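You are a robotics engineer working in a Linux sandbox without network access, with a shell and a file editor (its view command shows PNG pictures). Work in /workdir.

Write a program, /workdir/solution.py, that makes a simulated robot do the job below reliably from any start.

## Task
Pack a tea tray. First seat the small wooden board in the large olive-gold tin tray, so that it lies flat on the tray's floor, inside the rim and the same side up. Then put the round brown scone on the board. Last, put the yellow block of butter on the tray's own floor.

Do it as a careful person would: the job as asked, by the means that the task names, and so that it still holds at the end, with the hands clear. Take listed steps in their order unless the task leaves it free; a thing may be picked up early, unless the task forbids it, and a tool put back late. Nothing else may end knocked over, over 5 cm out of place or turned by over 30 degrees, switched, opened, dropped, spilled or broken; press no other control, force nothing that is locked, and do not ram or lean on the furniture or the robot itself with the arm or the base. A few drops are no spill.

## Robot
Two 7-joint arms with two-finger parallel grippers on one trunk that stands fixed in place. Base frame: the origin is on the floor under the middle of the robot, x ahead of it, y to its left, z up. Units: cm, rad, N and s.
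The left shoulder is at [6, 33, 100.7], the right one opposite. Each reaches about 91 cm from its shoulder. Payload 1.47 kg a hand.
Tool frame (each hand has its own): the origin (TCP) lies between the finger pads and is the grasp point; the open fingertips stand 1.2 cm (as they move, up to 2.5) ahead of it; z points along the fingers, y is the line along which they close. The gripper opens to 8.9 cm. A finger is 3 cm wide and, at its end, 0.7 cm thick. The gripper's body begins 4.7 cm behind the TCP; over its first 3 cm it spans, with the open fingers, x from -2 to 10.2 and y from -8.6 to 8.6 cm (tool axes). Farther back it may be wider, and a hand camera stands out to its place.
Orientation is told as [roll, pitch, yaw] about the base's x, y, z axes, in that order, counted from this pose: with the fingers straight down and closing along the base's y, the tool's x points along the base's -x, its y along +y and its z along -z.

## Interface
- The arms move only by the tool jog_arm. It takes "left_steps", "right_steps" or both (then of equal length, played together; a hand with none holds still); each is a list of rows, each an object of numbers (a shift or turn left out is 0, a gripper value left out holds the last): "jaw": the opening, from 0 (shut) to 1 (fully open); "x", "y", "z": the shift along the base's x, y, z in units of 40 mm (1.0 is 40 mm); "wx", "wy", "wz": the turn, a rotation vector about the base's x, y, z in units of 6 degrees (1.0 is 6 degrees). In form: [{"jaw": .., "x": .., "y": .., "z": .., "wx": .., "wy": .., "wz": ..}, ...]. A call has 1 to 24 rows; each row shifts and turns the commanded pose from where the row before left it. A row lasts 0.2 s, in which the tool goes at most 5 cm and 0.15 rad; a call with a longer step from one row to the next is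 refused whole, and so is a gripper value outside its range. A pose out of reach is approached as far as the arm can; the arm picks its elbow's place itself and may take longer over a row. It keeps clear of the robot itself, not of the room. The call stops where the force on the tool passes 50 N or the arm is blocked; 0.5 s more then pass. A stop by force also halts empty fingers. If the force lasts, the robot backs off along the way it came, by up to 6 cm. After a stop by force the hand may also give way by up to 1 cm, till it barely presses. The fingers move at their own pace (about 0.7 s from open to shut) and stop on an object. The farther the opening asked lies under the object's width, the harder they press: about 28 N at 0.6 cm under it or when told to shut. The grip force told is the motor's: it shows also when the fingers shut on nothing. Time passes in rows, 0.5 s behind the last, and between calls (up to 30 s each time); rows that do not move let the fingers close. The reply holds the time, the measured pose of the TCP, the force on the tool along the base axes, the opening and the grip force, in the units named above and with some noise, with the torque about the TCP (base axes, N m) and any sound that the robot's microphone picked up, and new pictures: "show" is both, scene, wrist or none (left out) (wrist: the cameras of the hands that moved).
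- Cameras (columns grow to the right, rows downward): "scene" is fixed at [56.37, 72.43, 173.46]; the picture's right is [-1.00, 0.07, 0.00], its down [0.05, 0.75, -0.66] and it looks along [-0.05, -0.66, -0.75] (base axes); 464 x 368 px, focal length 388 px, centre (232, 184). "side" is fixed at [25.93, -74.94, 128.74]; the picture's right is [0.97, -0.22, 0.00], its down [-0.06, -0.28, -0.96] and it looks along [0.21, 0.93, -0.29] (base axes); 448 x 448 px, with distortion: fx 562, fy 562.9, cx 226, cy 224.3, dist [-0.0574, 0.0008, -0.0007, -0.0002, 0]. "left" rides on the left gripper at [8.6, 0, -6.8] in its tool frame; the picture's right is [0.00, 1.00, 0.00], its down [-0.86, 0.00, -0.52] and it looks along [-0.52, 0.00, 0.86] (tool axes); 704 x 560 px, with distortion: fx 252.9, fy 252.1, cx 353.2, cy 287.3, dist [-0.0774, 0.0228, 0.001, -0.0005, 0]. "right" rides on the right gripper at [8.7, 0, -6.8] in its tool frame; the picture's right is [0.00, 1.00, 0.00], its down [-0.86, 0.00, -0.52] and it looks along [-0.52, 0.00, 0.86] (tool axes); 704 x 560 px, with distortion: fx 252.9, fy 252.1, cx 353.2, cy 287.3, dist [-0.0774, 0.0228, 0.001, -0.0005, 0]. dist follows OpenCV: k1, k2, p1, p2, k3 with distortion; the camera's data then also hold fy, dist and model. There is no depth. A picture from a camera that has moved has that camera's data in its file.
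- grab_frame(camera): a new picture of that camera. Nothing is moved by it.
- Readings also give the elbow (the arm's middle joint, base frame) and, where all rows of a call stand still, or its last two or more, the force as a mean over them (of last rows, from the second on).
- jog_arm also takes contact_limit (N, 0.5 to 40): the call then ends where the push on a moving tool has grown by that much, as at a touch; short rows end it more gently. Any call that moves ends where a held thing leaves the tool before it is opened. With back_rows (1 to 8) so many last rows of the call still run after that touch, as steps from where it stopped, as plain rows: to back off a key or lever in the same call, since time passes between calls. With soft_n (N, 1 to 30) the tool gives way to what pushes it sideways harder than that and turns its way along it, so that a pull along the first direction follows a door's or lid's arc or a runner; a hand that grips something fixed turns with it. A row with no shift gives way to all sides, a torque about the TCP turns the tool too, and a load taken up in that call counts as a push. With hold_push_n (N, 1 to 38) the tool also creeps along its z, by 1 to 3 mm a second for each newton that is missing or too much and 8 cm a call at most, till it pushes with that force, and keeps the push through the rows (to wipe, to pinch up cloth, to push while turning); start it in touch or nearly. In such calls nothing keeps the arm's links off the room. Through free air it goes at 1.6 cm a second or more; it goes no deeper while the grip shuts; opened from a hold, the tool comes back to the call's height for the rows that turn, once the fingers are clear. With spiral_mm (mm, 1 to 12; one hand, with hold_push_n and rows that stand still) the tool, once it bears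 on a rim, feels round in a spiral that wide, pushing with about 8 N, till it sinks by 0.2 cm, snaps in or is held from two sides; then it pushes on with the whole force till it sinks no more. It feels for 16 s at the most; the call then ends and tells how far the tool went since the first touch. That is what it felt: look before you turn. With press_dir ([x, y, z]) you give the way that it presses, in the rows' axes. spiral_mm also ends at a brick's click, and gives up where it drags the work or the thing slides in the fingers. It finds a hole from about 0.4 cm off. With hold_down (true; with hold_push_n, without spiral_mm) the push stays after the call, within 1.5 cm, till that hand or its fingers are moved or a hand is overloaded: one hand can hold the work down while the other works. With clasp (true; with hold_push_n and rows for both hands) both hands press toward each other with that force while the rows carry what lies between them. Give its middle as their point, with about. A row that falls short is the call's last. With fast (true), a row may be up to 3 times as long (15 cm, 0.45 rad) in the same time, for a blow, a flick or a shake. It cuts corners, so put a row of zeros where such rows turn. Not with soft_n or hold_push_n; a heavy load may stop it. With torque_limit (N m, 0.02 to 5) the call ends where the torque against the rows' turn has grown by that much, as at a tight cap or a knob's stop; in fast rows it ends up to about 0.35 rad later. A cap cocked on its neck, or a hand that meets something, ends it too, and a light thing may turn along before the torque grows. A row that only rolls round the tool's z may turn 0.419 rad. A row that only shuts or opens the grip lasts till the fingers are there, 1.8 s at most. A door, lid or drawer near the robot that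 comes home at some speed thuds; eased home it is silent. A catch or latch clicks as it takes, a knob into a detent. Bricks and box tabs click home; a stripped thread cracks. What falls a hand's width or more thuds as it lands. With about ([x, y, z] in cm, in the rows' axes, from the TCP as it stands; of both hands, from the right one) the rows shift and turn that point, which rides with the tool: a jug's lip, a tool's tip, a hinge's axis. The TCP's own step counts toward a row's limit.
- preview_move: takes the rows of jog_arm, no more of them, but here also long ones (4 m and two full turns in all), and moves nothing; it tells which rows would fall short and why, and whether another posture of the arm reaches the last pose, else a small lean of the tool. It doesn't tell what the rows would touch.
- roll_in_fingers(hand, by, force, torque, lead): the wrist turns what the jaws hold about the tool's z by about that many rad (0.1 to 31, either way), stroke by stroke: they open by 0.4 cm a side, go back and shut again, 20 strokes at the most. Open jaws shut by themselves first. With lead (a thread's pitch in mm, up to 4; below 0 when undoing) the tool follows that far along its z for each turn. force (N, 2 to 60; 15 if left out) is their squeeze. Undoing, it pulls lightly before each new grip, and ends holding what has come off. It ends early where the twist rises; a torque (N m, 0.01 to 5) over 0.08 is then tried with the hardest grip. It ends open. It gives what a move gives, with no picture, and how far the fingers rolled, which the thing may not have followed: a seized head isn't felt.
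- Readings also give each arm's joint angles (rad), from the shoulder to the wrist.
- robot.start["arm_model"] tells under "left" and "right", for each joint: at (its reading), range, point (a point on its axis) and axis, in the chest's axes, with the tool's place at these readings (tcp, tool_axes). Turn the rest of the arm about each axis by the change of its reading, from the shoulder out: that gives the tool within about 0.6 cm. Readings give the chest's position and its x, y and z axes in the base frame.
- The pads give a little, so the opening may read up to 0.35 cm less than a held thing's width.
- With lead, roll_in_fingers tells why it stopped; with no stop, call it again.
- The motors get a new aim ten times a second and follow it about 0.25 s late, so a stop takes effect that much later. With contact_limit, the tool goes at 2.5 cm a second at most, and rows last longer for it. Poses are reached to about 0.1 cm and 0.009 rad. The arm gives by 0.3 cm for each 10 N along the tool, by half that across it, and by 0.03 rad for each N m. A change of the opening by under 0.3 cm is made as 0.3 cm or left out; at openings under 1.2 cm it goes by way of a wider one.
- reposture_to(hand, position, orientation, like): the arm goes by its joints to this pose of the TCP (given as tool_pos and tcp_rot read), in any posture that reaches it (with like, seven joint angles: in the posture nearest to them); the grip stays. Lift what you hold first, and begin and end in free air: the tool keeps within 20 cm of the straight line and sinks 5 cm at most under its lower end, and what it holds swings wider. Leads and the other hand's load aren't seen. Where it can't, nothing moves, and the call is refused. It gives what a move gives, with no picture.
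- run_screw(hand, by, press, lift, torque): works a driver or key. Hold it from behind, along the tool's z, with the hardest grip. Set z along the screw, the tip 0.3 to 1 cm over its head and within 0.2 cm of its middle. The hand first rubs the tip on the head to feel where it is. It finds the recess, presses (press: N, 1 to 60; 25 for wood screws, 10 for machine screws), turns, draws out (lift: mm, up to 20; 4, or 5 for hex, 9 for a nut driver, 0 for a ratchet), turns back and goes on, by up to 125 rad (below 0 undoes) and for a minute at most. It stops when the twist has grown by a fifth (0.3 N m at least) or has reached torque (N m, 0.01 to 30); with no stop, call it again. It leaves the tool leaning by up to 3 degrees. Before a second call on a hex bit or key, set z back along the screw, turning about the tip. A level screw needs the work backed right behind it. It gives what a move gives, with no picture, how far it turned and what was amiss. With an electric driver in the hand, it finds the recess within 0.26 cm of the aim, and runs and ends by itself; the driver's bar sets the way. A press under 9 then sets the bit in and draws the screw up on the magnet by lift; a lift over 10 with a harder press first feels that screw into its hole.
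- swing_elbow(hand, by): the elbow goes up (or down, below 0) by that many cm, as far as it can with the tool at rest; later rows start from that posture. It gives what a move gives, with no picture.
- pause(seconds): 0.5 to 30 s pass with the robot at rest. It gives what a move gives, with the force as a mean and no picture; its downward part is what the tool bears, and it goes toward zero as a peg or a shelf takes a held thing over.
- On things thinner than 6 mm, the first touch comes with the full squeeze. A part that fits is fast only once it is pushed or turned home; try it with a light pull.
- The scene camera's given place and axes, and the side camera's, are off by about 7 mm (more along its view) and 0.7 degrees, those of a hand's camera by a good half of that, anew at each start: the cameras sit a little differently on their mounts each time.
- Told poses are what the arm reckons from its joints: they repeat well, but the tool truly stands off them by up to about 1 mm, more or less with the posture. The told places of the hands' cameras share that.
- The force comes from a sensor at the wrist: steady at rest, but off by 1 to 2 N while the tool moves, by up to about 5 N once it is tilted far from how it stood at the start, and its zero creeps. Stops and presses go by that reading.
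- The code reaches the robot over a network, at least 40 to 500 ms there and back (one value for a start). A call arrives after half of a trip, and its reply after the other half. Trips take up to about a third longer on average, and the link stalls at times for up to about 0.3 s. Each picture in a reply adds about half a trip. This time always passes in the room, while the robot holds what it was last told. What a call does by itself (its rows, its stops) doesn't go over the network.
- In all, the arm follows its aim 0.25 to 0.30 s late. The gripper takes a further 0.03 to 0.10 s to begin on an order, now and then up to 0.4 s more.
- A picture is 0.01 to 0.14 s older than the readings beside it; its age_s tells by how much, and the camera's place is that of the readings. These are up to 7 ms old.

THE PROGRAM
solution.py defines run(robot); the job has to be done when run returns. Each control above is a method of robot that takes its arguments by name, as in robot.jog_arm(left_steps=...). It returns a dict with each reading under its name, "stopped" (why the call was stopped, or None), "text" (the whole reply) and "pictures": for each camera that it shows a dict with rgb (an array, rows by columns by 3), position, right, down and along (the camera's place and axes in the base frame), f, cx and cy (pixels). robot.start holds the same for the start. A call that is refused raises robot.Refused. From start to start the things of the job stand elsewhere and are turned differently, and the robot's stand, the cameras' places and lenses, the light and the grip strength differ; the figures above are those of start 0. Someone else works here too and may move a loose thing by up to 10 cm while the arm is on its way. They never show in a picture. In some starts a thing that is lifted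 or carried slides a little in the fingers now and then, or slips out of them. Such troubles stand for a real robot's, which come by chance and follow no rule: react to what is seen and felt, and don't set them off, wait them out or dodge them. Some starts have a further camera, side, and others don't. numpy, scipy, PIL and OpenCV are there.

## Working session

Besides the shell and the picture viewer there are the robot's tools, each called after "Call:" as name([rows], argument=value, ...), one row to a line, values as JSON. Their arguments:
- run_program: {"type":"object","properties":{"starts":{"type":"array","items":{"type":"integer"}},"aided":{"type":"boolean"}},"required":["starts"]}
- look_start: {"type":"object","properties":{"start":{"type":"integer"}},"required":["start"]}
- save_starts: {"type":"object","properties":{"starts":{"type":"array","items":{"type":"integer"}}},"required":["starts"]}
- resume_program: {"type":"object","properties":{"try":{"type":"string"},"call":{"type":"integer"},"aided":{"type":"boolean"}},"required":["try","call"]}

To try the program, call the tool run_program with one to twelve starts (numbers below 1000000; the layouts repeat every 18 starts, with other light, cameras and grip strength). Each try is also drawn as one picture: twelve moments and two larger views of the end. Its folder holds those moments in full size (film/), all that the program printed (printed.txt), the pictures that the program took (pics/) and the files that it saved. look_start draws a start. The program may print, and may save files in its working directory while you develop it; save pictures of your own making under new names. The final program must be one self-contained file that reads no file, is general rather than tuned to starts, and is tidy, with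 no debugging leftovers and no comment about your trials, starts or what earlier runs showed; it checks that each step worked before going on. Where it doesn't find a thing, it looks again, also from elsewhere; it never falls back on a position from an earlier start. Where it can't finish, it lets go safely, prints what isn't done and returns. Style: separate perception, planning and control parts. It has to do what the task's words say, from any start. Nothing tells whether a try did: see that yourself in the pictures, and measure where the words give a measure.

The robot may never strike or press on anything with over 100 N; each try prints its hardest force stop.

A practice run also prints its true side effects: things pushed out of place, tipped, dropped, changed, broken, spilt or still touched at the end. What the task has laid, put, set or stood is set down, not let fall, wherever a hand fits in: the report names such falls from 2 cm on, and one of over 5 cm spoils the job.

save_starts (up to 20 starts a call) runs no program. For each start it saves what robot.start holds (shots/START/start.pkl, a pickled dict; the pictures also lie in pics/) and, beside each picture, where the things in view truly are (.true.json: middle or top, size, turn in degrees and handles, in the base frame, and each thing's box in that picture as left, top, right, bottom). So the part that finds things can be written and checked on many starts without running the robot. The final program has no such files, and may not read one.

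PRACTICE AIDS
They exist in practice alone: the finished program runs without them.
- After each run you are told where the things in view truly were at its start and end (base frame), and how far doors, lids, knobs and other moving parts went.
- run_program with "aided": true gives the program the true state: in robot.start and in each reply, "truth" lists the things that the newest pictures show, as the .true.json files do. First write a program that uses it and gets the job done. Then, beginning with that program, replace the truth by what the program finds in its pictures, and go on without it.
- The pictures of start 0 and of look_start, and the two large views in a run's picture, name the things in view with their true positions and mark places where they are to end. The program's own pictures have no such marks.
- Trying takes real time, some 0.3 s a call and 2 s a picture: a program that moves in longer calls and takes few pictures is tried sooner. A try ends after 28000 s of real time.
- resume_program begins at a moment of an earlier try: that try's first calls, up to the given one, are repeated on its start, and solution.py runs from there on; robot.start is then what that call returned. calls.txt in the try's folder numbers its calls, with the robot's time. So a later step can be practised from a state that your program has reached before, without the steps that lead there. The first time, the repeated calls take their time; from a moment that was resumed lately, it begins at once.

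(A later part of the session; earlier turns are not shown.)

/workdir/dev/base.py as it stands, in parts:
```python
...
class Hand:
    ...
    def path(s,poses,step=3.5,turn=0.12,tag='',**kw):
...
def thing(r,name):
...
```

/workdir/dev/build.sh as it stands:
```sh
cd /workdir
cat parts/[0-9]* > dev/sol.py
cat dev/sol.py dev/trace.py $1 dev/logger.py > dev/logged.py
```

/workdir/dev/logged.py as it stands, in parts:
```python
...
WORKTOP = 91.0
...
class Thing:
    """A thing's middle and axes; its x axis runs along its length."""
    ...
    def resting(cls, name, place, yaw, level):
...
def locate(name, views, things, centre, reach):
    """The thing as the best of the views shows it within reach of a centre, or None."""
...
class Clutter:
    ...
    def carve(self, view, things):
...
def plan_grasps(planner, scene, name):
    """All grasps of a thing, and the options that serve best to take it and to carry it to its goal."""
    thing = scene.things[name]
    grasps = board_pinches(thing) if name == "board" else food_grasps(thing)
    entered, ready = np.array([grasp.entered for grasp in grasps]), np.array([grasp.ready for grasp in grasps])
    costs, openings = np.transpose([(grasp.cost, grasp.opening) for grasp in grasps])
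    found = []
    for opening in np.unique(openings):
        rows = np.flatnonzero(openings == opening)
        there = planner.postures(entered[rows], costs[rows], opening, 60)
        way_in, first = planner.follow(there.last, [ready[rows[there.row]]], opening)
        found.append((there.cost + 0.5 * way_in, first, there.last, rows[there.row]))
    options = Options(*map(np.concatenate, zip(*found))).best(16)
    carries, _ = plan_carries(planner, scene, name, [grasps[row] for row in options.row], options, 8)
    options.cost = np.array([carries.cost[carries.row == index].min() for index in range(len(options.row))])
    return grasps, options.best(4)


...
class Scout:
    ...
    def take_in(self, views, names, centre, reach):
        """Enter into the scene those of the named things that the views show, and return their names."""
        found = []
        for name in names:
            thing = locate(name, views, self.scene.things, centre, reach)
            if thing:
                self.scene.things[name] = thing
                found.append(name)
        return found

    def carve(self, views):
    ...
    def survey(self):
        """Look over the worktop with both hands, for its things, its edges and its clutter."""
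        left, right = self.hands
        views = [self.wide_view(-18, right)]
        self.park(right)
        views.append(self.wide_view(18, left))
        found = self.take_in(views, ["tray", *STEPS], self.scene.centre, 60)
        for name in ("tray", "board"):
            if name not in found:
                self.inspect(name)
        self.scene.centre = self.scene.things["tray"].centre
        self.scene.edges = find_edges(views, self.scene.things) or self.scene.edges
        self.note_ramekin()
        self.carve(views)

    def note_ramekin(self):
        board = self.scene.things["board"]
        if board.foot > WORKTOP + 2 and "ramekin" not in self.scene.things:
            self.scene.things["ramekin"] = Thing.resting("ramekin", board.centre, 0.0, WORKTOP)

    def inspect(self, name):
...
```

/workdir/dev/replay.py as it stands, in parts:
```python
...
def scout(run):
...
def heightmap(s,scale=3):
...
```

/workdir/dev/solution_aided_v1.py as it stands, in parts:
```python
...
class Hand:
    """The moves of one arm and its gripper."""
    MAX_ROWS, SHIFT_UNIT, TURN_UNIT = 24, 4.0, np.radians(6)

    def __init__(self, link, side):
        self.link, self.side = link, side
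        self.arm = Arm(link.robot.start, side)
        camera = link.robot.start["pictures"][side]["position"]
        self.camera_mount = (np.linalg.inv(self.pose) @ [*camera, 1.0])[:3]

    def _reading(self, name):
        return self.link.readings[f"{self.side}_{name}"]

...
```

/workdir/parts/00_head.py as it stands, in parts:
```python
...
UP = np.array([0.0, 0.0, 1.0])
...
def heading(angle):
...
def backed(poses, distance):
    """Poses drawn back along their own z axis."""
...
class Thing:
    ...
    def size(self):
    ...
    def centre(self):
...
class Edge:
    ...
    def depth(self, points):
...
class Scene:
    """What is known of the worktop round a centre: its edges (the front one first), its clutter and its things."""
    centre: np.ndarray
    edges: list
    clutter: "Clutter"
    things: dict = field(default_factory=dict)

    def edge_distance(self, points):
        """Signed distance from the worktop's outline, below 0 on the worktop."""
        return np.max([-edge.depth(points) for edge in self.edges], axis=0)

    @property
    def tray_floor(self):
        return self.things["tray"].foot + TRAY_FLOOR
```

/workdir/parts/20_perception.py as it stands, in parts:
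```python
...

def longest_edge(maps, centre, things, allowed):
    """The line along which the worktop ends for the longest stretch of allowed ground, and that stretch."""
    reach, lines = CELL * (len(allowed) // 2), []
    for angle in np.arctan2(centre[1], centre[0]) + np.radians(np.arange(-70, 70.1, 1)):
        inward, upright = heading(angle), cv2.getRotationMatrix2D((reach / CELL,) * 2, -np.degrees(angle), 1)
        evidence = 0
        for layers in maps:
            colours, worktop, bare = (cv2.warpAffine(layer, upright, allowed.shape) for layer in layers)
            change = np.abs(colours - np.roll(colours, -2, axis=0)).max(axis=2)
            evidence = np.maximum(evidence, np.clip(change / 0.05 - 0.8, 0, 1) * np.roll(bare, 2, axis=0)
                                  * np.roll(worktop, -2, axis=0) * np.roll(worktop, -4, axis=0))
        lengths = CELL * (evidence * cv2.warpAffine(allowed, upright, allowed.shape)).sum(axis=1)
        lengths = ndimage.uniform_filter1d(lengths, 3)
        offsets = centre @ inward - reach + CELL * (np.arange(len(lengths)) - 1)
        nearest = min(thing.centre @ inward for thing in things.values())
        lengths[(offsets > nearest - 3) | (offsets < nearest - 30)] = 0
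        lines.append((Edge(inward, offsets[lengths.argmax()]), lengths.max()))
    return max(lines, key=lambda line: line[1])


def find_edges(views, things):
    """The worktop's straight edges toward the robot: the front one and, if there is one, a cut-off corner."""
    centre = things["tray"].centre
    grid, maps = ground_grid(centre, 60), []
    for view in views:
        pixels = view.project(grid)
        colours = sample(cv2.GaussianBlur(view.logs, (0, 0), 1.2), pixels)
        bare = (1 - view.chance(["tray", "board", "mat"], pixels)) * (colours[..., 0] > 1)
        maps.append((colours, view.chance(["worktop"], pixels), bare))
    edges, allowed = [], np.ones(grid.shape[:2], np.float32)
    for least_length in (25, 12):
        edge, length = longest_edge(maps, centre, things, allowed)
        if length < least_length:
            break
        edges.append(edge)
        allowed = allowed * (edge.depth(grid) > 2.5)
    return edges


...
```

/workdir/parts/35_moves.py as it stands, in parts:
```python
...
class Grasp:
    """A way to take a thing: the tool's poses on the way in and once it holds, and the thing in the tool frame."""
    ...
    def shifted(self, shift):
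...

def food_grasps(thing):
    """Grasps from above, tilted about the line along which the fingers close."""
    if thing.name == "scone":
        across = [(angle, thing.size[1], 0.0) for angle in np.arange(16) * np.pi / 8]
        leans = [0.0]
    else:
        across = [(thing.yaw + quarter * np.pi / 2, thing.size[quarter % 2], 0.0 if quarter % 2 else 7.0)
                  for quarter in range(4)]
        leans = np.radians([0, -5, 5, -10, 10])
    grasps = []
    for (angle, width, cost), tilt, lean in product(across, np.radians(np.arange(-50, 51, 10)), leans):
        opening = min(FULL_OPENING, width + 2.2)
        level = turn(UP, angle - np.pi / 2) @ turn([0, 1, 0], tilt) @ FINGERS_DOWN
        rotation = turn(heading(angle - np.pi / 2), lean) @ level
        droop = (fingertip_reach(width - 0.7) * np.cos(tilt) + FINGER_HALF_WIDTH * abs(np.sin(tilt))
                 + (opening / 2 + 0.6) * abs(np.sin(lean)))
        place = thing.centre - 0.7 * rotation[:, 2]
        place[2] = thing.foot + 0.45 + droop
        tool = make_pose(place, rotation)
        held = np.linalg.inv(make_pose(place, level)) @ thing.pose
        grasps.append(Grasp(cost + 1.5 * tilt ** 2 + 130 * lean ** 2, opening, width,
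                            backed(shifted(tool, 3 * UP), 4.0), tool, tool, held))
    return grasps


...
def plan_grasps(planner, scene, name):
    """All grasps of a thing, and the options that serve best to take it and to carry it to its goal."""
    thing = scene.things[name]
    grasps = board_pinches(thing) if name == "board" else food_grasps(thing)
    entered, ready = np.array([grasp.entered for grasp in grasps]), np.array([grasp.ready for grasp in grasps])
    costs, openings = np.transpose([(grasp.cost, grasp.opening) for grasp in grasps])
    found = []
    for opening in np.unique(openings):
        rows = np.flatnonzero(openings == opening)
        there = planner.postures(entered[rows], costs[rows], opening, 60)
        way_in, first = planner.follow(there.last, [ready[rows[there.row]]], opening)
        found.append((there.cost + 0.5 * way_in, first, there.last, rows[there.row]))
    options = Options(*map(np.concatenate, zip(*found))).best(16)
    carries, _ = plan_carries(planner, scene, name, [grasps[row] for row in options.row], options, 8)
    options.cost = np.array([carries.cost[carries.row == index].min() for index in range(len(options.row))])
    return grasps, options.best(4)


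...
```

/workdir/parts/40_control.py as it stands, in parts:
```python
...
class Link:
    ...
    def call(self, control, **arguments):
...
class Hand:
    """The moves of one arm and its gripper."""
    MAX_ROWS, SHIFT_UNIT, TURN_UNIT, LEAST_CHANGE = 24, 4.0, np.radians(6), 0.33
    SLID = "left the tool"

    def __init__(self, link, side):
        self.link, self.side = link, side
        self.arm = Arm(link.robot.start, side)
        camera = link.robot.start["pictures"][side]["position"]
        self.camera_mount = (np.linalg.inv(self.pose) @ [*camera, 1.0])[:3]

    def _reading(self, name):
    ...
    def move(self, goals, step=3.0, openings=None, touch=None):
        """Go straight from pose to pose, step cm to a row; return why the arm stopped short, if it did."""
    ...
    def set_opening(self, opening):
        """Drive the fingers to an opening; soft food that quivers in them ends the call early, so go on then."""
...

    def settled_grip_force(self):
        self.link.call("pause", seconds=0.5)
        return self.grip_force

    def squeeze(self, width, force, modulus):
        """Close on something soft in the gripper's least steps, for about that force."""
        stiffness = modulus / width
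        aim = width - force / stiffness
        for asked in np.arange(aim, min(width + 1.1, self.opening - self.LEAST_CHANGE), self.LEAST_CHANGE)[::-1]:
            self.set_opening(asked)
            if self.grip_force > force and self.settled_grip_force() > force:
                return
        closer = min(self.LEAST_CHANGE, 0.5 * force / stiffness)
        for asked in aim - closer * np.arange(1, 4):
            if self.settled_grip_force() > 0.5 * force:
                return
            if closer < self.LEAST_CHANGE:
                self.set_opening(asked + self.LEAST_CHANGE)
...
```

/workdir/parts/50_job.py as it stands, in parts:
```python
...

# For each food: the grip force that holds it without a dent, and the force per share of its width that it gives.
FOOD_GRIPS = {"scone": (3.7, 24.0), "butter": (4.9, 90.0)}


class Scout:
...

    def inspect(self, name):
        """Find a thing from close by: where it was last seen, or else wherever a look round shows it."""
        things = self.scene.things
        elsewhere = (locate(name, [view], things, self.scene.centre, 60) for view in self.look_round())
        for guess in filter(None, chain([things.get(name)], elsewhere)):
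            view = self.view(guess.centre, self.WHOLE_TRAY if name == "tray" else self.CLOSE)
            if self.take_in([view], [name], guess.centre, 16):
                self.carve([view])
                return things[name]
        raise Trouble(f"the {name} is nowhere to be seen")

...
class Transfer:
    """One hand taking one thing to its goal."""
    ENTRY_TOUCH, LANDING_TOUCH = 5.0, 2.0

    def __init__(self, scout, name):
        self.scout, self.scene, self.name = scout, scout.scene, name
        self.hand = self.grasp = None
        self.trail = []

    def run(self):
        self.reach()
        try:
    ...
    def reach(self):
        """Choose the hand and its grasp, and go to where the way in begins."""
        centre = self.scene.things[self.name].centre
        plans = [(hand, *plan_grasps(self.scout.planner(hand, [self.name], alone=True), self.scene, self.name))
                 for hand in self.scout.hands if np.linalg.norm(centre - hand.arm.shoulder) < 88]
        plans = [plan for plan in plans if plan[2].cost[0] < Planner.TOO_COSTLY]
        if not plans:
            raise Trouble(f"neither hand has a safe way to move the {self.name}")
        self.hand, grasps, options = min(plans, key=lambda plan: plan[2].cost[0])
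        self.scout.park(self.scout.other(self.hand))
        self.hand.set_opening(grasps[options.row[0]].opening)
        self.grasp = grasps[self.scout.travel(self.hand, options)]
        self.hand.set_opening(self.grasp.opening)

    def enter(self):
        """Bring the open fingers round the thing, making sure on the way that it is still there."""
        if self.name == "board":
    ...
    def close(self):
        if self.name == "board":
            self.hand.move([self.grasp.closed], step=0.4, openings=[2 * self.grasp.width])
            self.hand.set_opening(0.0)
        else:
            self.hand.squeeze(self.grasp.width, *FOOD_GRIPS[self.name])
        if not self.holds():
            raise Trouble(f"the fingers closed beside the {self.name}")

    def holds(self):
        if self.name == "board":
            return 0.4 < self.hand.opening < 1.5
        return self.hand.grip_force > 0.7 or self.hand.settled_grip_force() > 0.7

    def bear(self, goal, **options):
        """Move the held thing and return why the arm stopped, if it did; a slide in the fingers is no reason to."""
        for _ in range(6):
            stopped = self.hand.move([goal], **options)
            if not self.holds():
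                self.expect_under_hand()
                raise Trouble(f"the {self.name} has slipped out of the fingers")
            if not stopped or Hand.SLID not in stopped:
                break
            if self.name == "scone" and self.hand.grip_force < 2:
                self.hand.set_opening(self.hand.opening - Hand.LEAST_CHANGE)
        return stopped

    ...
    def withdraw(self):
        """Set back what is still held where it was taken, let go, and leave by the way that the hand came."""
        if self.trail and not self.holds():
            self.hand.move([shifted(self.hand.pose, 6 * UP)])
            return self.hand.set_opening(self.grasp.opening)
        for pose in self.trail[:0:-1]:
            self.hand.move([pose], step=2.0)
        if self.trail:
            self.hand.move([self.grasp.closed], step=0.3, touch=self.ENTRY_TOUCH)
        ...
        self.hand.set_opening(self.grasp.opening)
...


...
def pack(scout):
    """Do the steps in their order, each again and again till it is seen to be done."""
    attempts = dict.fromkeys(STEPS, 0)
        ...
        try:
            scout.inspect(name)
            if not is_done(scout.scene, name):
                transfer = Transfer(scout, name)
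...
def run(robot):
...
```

View /workdir/dev/a.png

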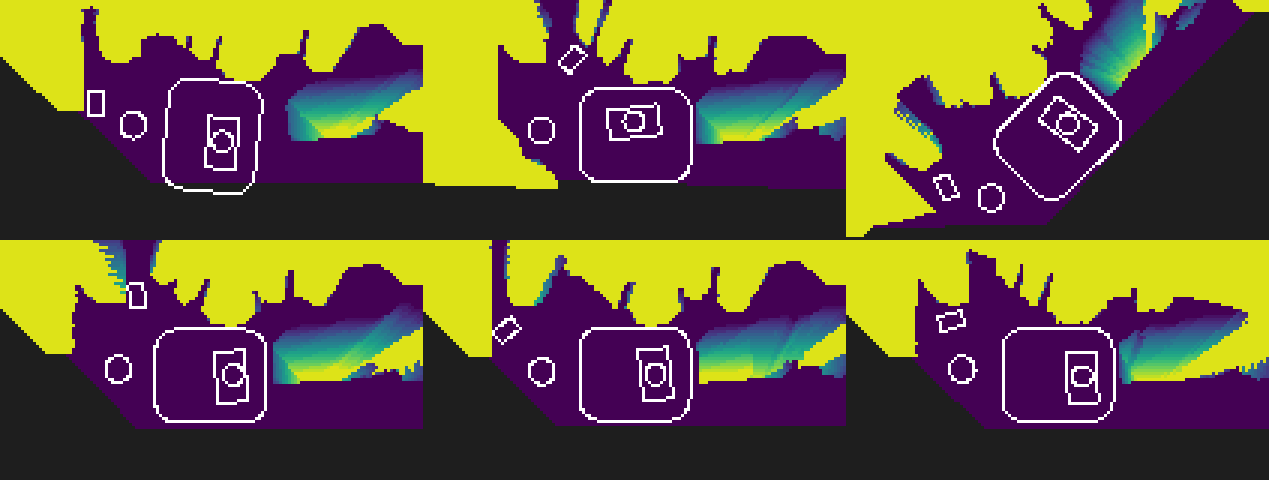

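View /workdir/runs/015_start118/film.png

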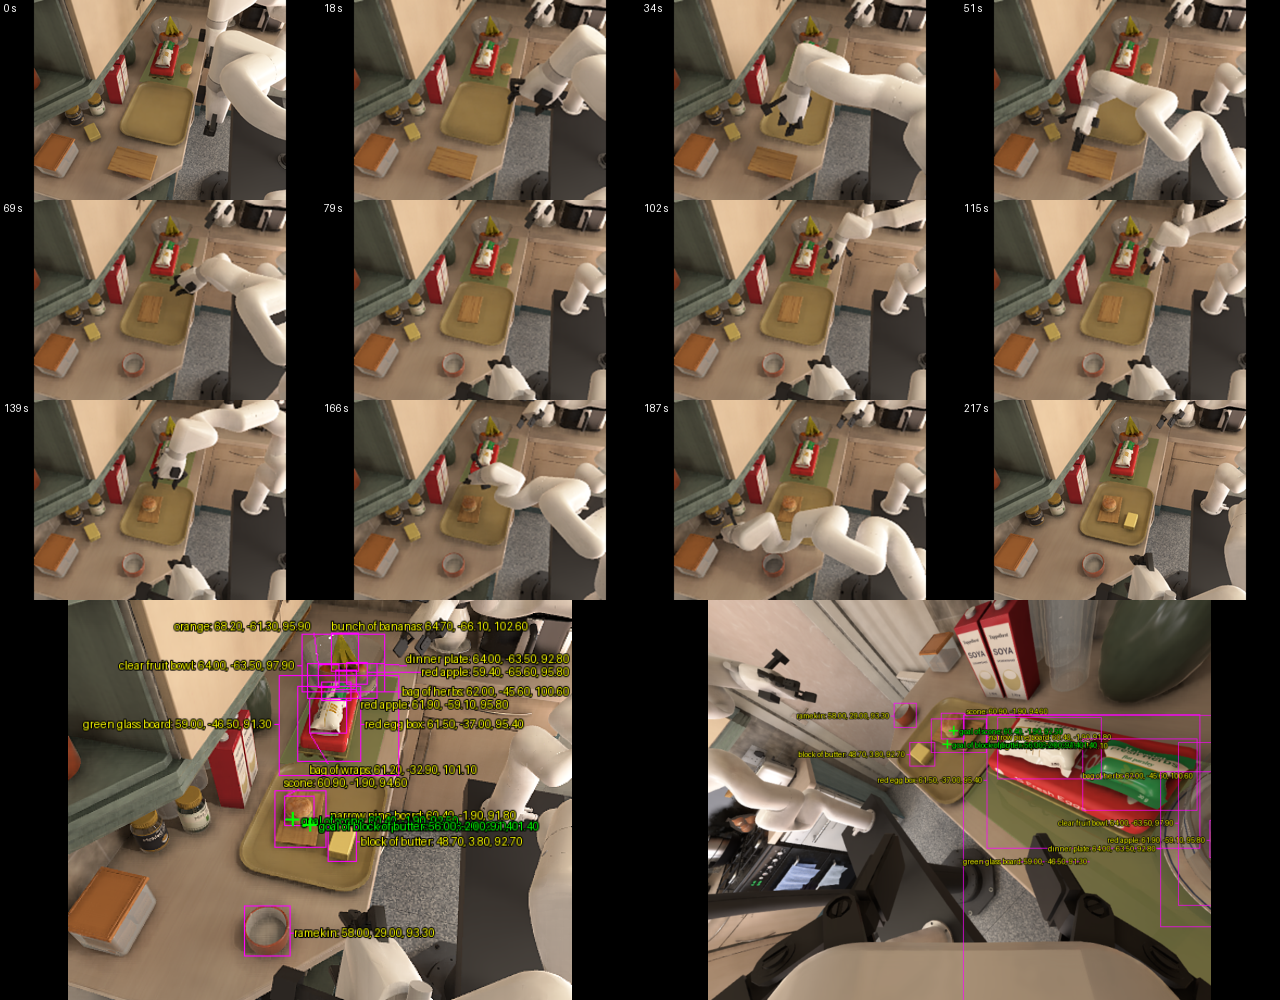

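```bash
cd /workdir && python3 - <<'EOF'
def sub(path, old, new):
    s=open(path).read(); assert s.count(old)==1,(path,old[:50],s.count(old)); open(path,'w').write(s.replace(old,new))
P='parts/20_perception.py'
sub(P,'def longest_edge(maps, centre, things, allowed):','def longest_edge(maps, centre, things, allowed, angles):')
sub(P,'    for angle in np.arctan2(centre[1], centre[0]) + np.radians(np.arange(-70, 70.1, 1)):\n','    for angle in angles:\n')
sub(P,'''"""The worktop's straight edges toward the robot: the front one and, if there is one, a cut-off corner."""''','''"""The worktop's straight edges: the front one and, where they show, its cut-off corner and end on the left."""''')
sub(P,'''    edges, allowed = [], np.ones(grid.shape[:2], np.float32)
    for least_length in (25, 12):
        edge, length = longest_edge(maps, centre, things, allowed)
        if length < least_length:
            break
        edges.append(edge)
        allowed = allowed * (edge.depth(grid) > 2.5)
    return edges
''','''    facing = np.arctan2(centre[1], centre[0]) + np.radians(np.arange(-70, 71))
    front, length = longest_edge(maps, centre, things, np.ones(grid.shape[:2], np.float32), facing)
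    if length < 25:
        return []
    edges, allowed = [front], np.float32(front.depth(grid) > 2.5)
    for degrees in (np.arange(30, 61), np.arange(84, 97)):
        angles = np.arctan2(front.inward[1], front.inward[0]) - np.radians(degrees)
        edge, length = longest_edge(maps, centre, things, allowed, angles)
        if length > 10:
            edges.append(edge)
    return edges
''')

H='parts/00_head.py'
sub(H,'''    """What is known of the worktop round a centre: its edges (the front one first), its clutter and its things."""
''','''    """What is known of the worktop round a centre.

    That is its edges (the front one first), its clutter, its things, and the line along which each was last squeezed.
    """
''')
sub(H,'''    things: dict = field(default_factory=dict)
''','''    things: dict = field(default_factory=dict)
    squeezed: dict = field(default_factory=dict)
''')

M='parts/35_moves.py'
sub(M,'''def food_grasps(thing):
    """Grasps from above, tilted about the line along which the fingers close."""
    if thing.name == "scone":
        across = [(angle, thing.size[1], 0.0) for angle in np.arange(16) * np.pi / 8]
        leans = [0.0]
    else:
        across = [(thing.yaw + quarter * np.pi / 2, thing.size[quarter % 2], 0.0 if quarter % 2 else 7.0)
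                  for quarter in range(4)]
        leans = np.radians([0, -5, 5, -10, 10])
    grasps = []
    for (angle, width, cost), tilt, lean in product(across, np.radians(np.arange(-50, 51, 10)), leans):
''','''def food_grasps(thing, squeezed):
    """Grasps from above, tilted about the line along which the fingers close.

    Dents add up, so a line along which the thing was squeezed before is shunned; till then, the butter's length is.
    """
    if thing.name == "scone":
        across = [(angle, thing.size[1]) for angle in np.arange(16) * np.pi / 8]
        leans, shunned = [0.0], squeezed.get(thing.name, UP)
    else:
        across = [(thing.yaw + quarter * np.pi / 2, thing.size[quarter % 2]) for quarter in range(4)]
        leans, shunned = np.radians([0, -5, 5, -10, 10]), squeezed.get(thing.name, heading(thing.yaw))
    grasps = []
    for (angle, width), tilt, lean in product(across, np.radians(np.arange(-50, 51, 10)), leans):
''')
sub(M,'''        grasps.append(Grasp(cost + 1.5 * tilt ** 2 + 130 * lean ** 2, opening, width,
                            backed(shifted(tool, 3 * UP), 4.0), tool, tool, held))
''','''        cost = 7 * (heading(angle) @ shunned) ** 2 + 1.5 * tilt ** 2 + 130 * lean ** 2
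        grasps.append(Grasp(cost, opening, width, backed(shifted(tool, 3 * UP), 4.0), tool, tool, held))
''')
sub(M,'else food_grasps(thing)','else food_grasps(thing, scene.squeezed)')

C='parts/40_control.py'
s=open(C).read(); i=s.index('    def settled_grip_force(self):')
open(C,'w').write(s[:i]+'''    def settled_grip_force(self):
        replies = [self.link.call("pause", seconds=0.5) for _ in range(2)]
        return np.mean([reply[f"{self.side}_finger_force"] for reply in replies])

    def squeeze(self, width, force):
        """Close on something soft till the grip has at least that force.

        Pads that land at speed leave a dent, so the fingers close in their least steps, and one ends just short of it.
        """
        steps = width + 0.06 + self.LEAST_CHANGE * np.arange(3, -5, -1)
        for opening in steps[steps < self.opening - self.LEAST_CHANGE / 2]:
            touching = self.opening < width or self.grip_force > self.IDLE_FORCE
            if touching and self.settled_grip_force() > force:
                return
            self.set_opening(opening)

''')
sub(C,'''    MAX_ROWS, SHIFT_UNIT, TURN_UNIT, LEAST_CHANGE = 24, 4.0, np.radians(6), 0.33
''','''    MAX_ROWS, SHIFT_UNIT, TURN_UNIT = 24, 4.0, np.radians(6)
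    LEAST_CHANGE, IDLE_FORCE = 0.33, 0.4
''')

J='parts/50_job.py'
sub(J,'''
# For each food: the grip force that holds it without a dent, and the force per share of its width that it gives.
FOOD_GRIPS = {"scone": (3.7, 24.0), "butter": (4.9, 90.0)}
''','')
sub(J,'''    ENTRY_TOUCH, LANDING_TOUCH = 5.0, 2.0
''','''    ENTRY_TOUCH, LANDING_TOUCH, FOOD_GRIP = 5.0, 2.0, 1.8
''')
sub(J,'''            self.hand.squeeze(self.grasp.width, *FOOD_GRIPS[self.name])
''','''            self.hand.squeeze(self.grasp.width, self.FOOD_GRIP)
            self.scene.squeezed[self.name] = self.grasp.closed[:3, 1]
''')
sub(J,'''        return self.hand.grip_force > 0.7 or self.hand.settled_grip_force() > 0.7
''','''        return self.hand.grip_force > 2 * Hand.IDLE_FORCE or self.hand.settled_grip_force() > Hand.IDLE_FORCE
''')
sub(J,'''            if self.name == "scone" and self.hand.grip_force < 2:
                self.hand.set_opening(self.hand.opening - Hand.LEAST_CHANGE)
''','''            if self.name != "board":
                self.hand.squeeze(self.grasp.width, 0.6 * self.FOOD_GRIP)
''')
sub(J,'''            self.hand.move([shifted(self.hand.pose, 6 * UP)])
            return self.hand.set_opening(self.grasp.opening)
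''','''            self.hand.set_opening(self.grasp.opening)
            self.hand.move([shifted(self.hand.pose, 6 * UP)])
            return
''')
sub(J,'''    def inspect(self, name):
        """Find a thing from close by: where it was last seen, or else wherever a look round shows it."""
''','''    def inspect(self, name, side=None):
        """Find a thing from close by: where it was last seen, or else wherever a look round shows it."""
''')
sub(J,'''self.WHOLE_TRAY if name == "tray" else self.CLOSE)''','''self.WHOLE_TRAY if name == "tray" else self.CLOSE, side)''')
sub(J,'''            scout.inspect(name)
            if not is_done''','''            scout.inspect(name, heading(attempts[name] * 2 * np.pi / 3) if attempts[name] > 2 else None)
            if not is_done''')
sub(J,'''"""Do the steps in their order, each again and again till it is seen to be done."""''','''"""Do the steps in their order, each till it is seen to be done; later attempts look from other sides."""''')
EOF
sh dev/build.sh; cat > dev/edges.py <<'EOF'
import sys; sys.path[:0]=['/workdir/dev']
from replay import *
from multiprocessing import Pool
def one(run):
    r,s=scout(run); b=s.scene.things['board']; f=s.scene.edges[0].inward
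    return run[-3:], [(round(float(np.degrees(np.arctan2(e.inward[1],e.inward[0])))), round(float(e.depth(b.centre)),1)) for e in s.scene.edges], heightmap(s,2)
with Pool(4) as p: R=p.map(one,sys.argv[1:])
for r in R: print(*r[:2])
from PIL import Image
ims=[r[2] for r in R]; ims+=[ims[0]*0]*(-len(ims)%5)
Image.fromarray(np.vstack([np.hstack(ims[i:i+5]) for i in range(0,len(ims),5)])).save('dev/a.png')
EOF
time OMP_NUM_THREADS=1 python3 dev/edges.py runs/01[345]_*
```

```text
100 [(0, 18.8), (-46, 9.1), (-91, 18.7)]
101 [(0, 19.0), (-46, 9.2), (-89, 18.5)]
102 [(46, 19.7), (2, 8.9), (-45, 18.7)]
103 [(0, 18.9), (-46, 9.2), (-90, 18.3)]
104 [(0, 18.6), (-45, 9.0), (-89, 18.0)]
105 [(1, 19.9), (-44, 9.5), (-89, 18.6)]
106 [(0, 19.3), (-46, 9.1), (-90, 18.8)]
107 [(-2, 17.7), (-46, 9.1), (-89, 18.2)]
108 [(0, 18.9), (-45, 9.6), (-88, 18.3)]
109 [(0, 18.5), (-45, 9.1), (-90, 18.1)]
110 [(0, 19.7), (-47, 9.4), (-90, 18.3)]
111 [(-1, 18.4), (-46, 9.1), (-89, 17.8)]
112 [(0, 19.2), (-45, 9.1), (-90, 18.5)]
113 [(0, 19.1), (-46, 8.8), (-90, 17.9)]
114 [(0, 19.0), (-46, 9.3), (-90, 18.5)]
115 [(0, 19.1), (-44, 9.4), (-90, 18.4)]
116 [(0, 18.9), (-46, 9.2), (-90, 18.3)]
117 [(-1, 17.9), (-45, 9.2), (-91, 18.3)]
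118 [(-3, 18.2), (-46, 9.0), (-90, 18.5)]
119 [(0, 18.8), (-45, 9.3), (-88, 17.5)]
120 [(45, 19.0), (1, 9.2), (-46, 18.4)]
121 [(0, 19.1), (-46, 9.3), (-90, 18.2)]
122 [(0, 19.5), (-46, 9.2), (-89, 18.1)]
123 [(0, 17.7), (-45, 9.3), (-90, 18.5)]
124 [(0, 19.6), (-44, 9.0), (-89, 18.9)]
125 [(0, 19.4), (-45, 9.4), (-90, 18.7)]
126 [(-1, 19.0), (-46, 9.4), (-86, 16.6)]
real	0m44.729s
user	1m25.774s
sys	0m1.272s
```

View /workdir/dev/a.png

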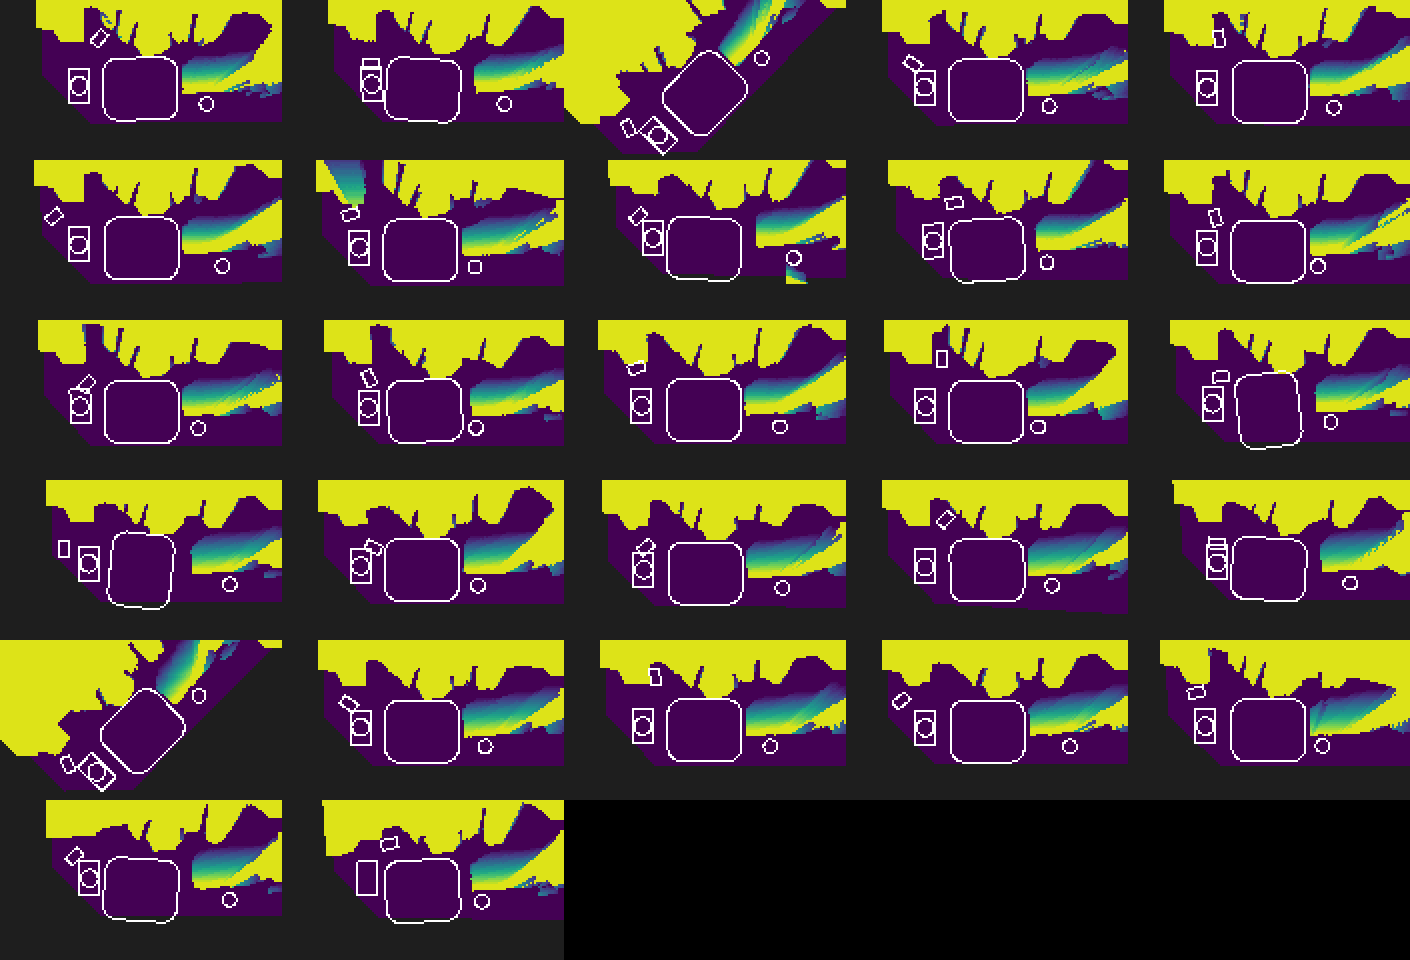

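```bash
cd /workdir && grep -m3 'locate board' runs/015_start126/log.txt; python3 - <<'EOF'
def sub(path, old, new):
    s=open(path).read(); assert s.count(old)==1,(path,old[:50],s.count(old)); open(path,'w').write(s.replace(old,new))
J='parts/50_job.py'
sub(J,'''        found = []
        for name in names:
            thing = locate(name, views, self.scene.things, centre, reach)
            if thing:
                self.scene.things[name] = thing
                found.append(name)
        return found
''','''        things, found = self.scene.things, []
        for name in names:
            thing = locate(name, views, things, centre, reach)
            if thing:
                things[name] = thing
                found.append(name)
        if "board" in found and things["board"].foot > WORKTOP + 2:
            things.setdefault("ramekin", Thing.resting("ramekin", things["board"].centre, 0.0, WORKTOP))
        return found
''')
sub(J,'''        self.note_ramekin()
        self.carve(views)

    def note_ramekin(self):
        board = self.scene.things["board"]
        if board.foot > WORKTOP + 2 and "ramekin" not in self.scene.things:
            self.scene.things["ramekin"] = Thing.resting("ramekin", board.centre, 0.0, WORKTOP)
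''','''        self.carve(views)
''')
sub(J,'''        """Enter into the scene those of the named things that the views show, and return their names."""
''','''        """Enter into the scene those of the named things that the views show, and return their names.

        A board that is seen raised off the worktop hides the ramekin on which it lies.
        """
''')
EOF
sh dev/build.sh; cp dev/logged.py solution.py; python3 -c "import ast;ast.parse(open('solution.py').read())"
```

```text
locate board board [59.5 39.7 91.4] yaw -0 score 0.65
locate board board [58.  38.8 95.9] yaw -0 score 0.84
locate board board [58.4 39.7 95.9] yaw -2 score 0.82
```

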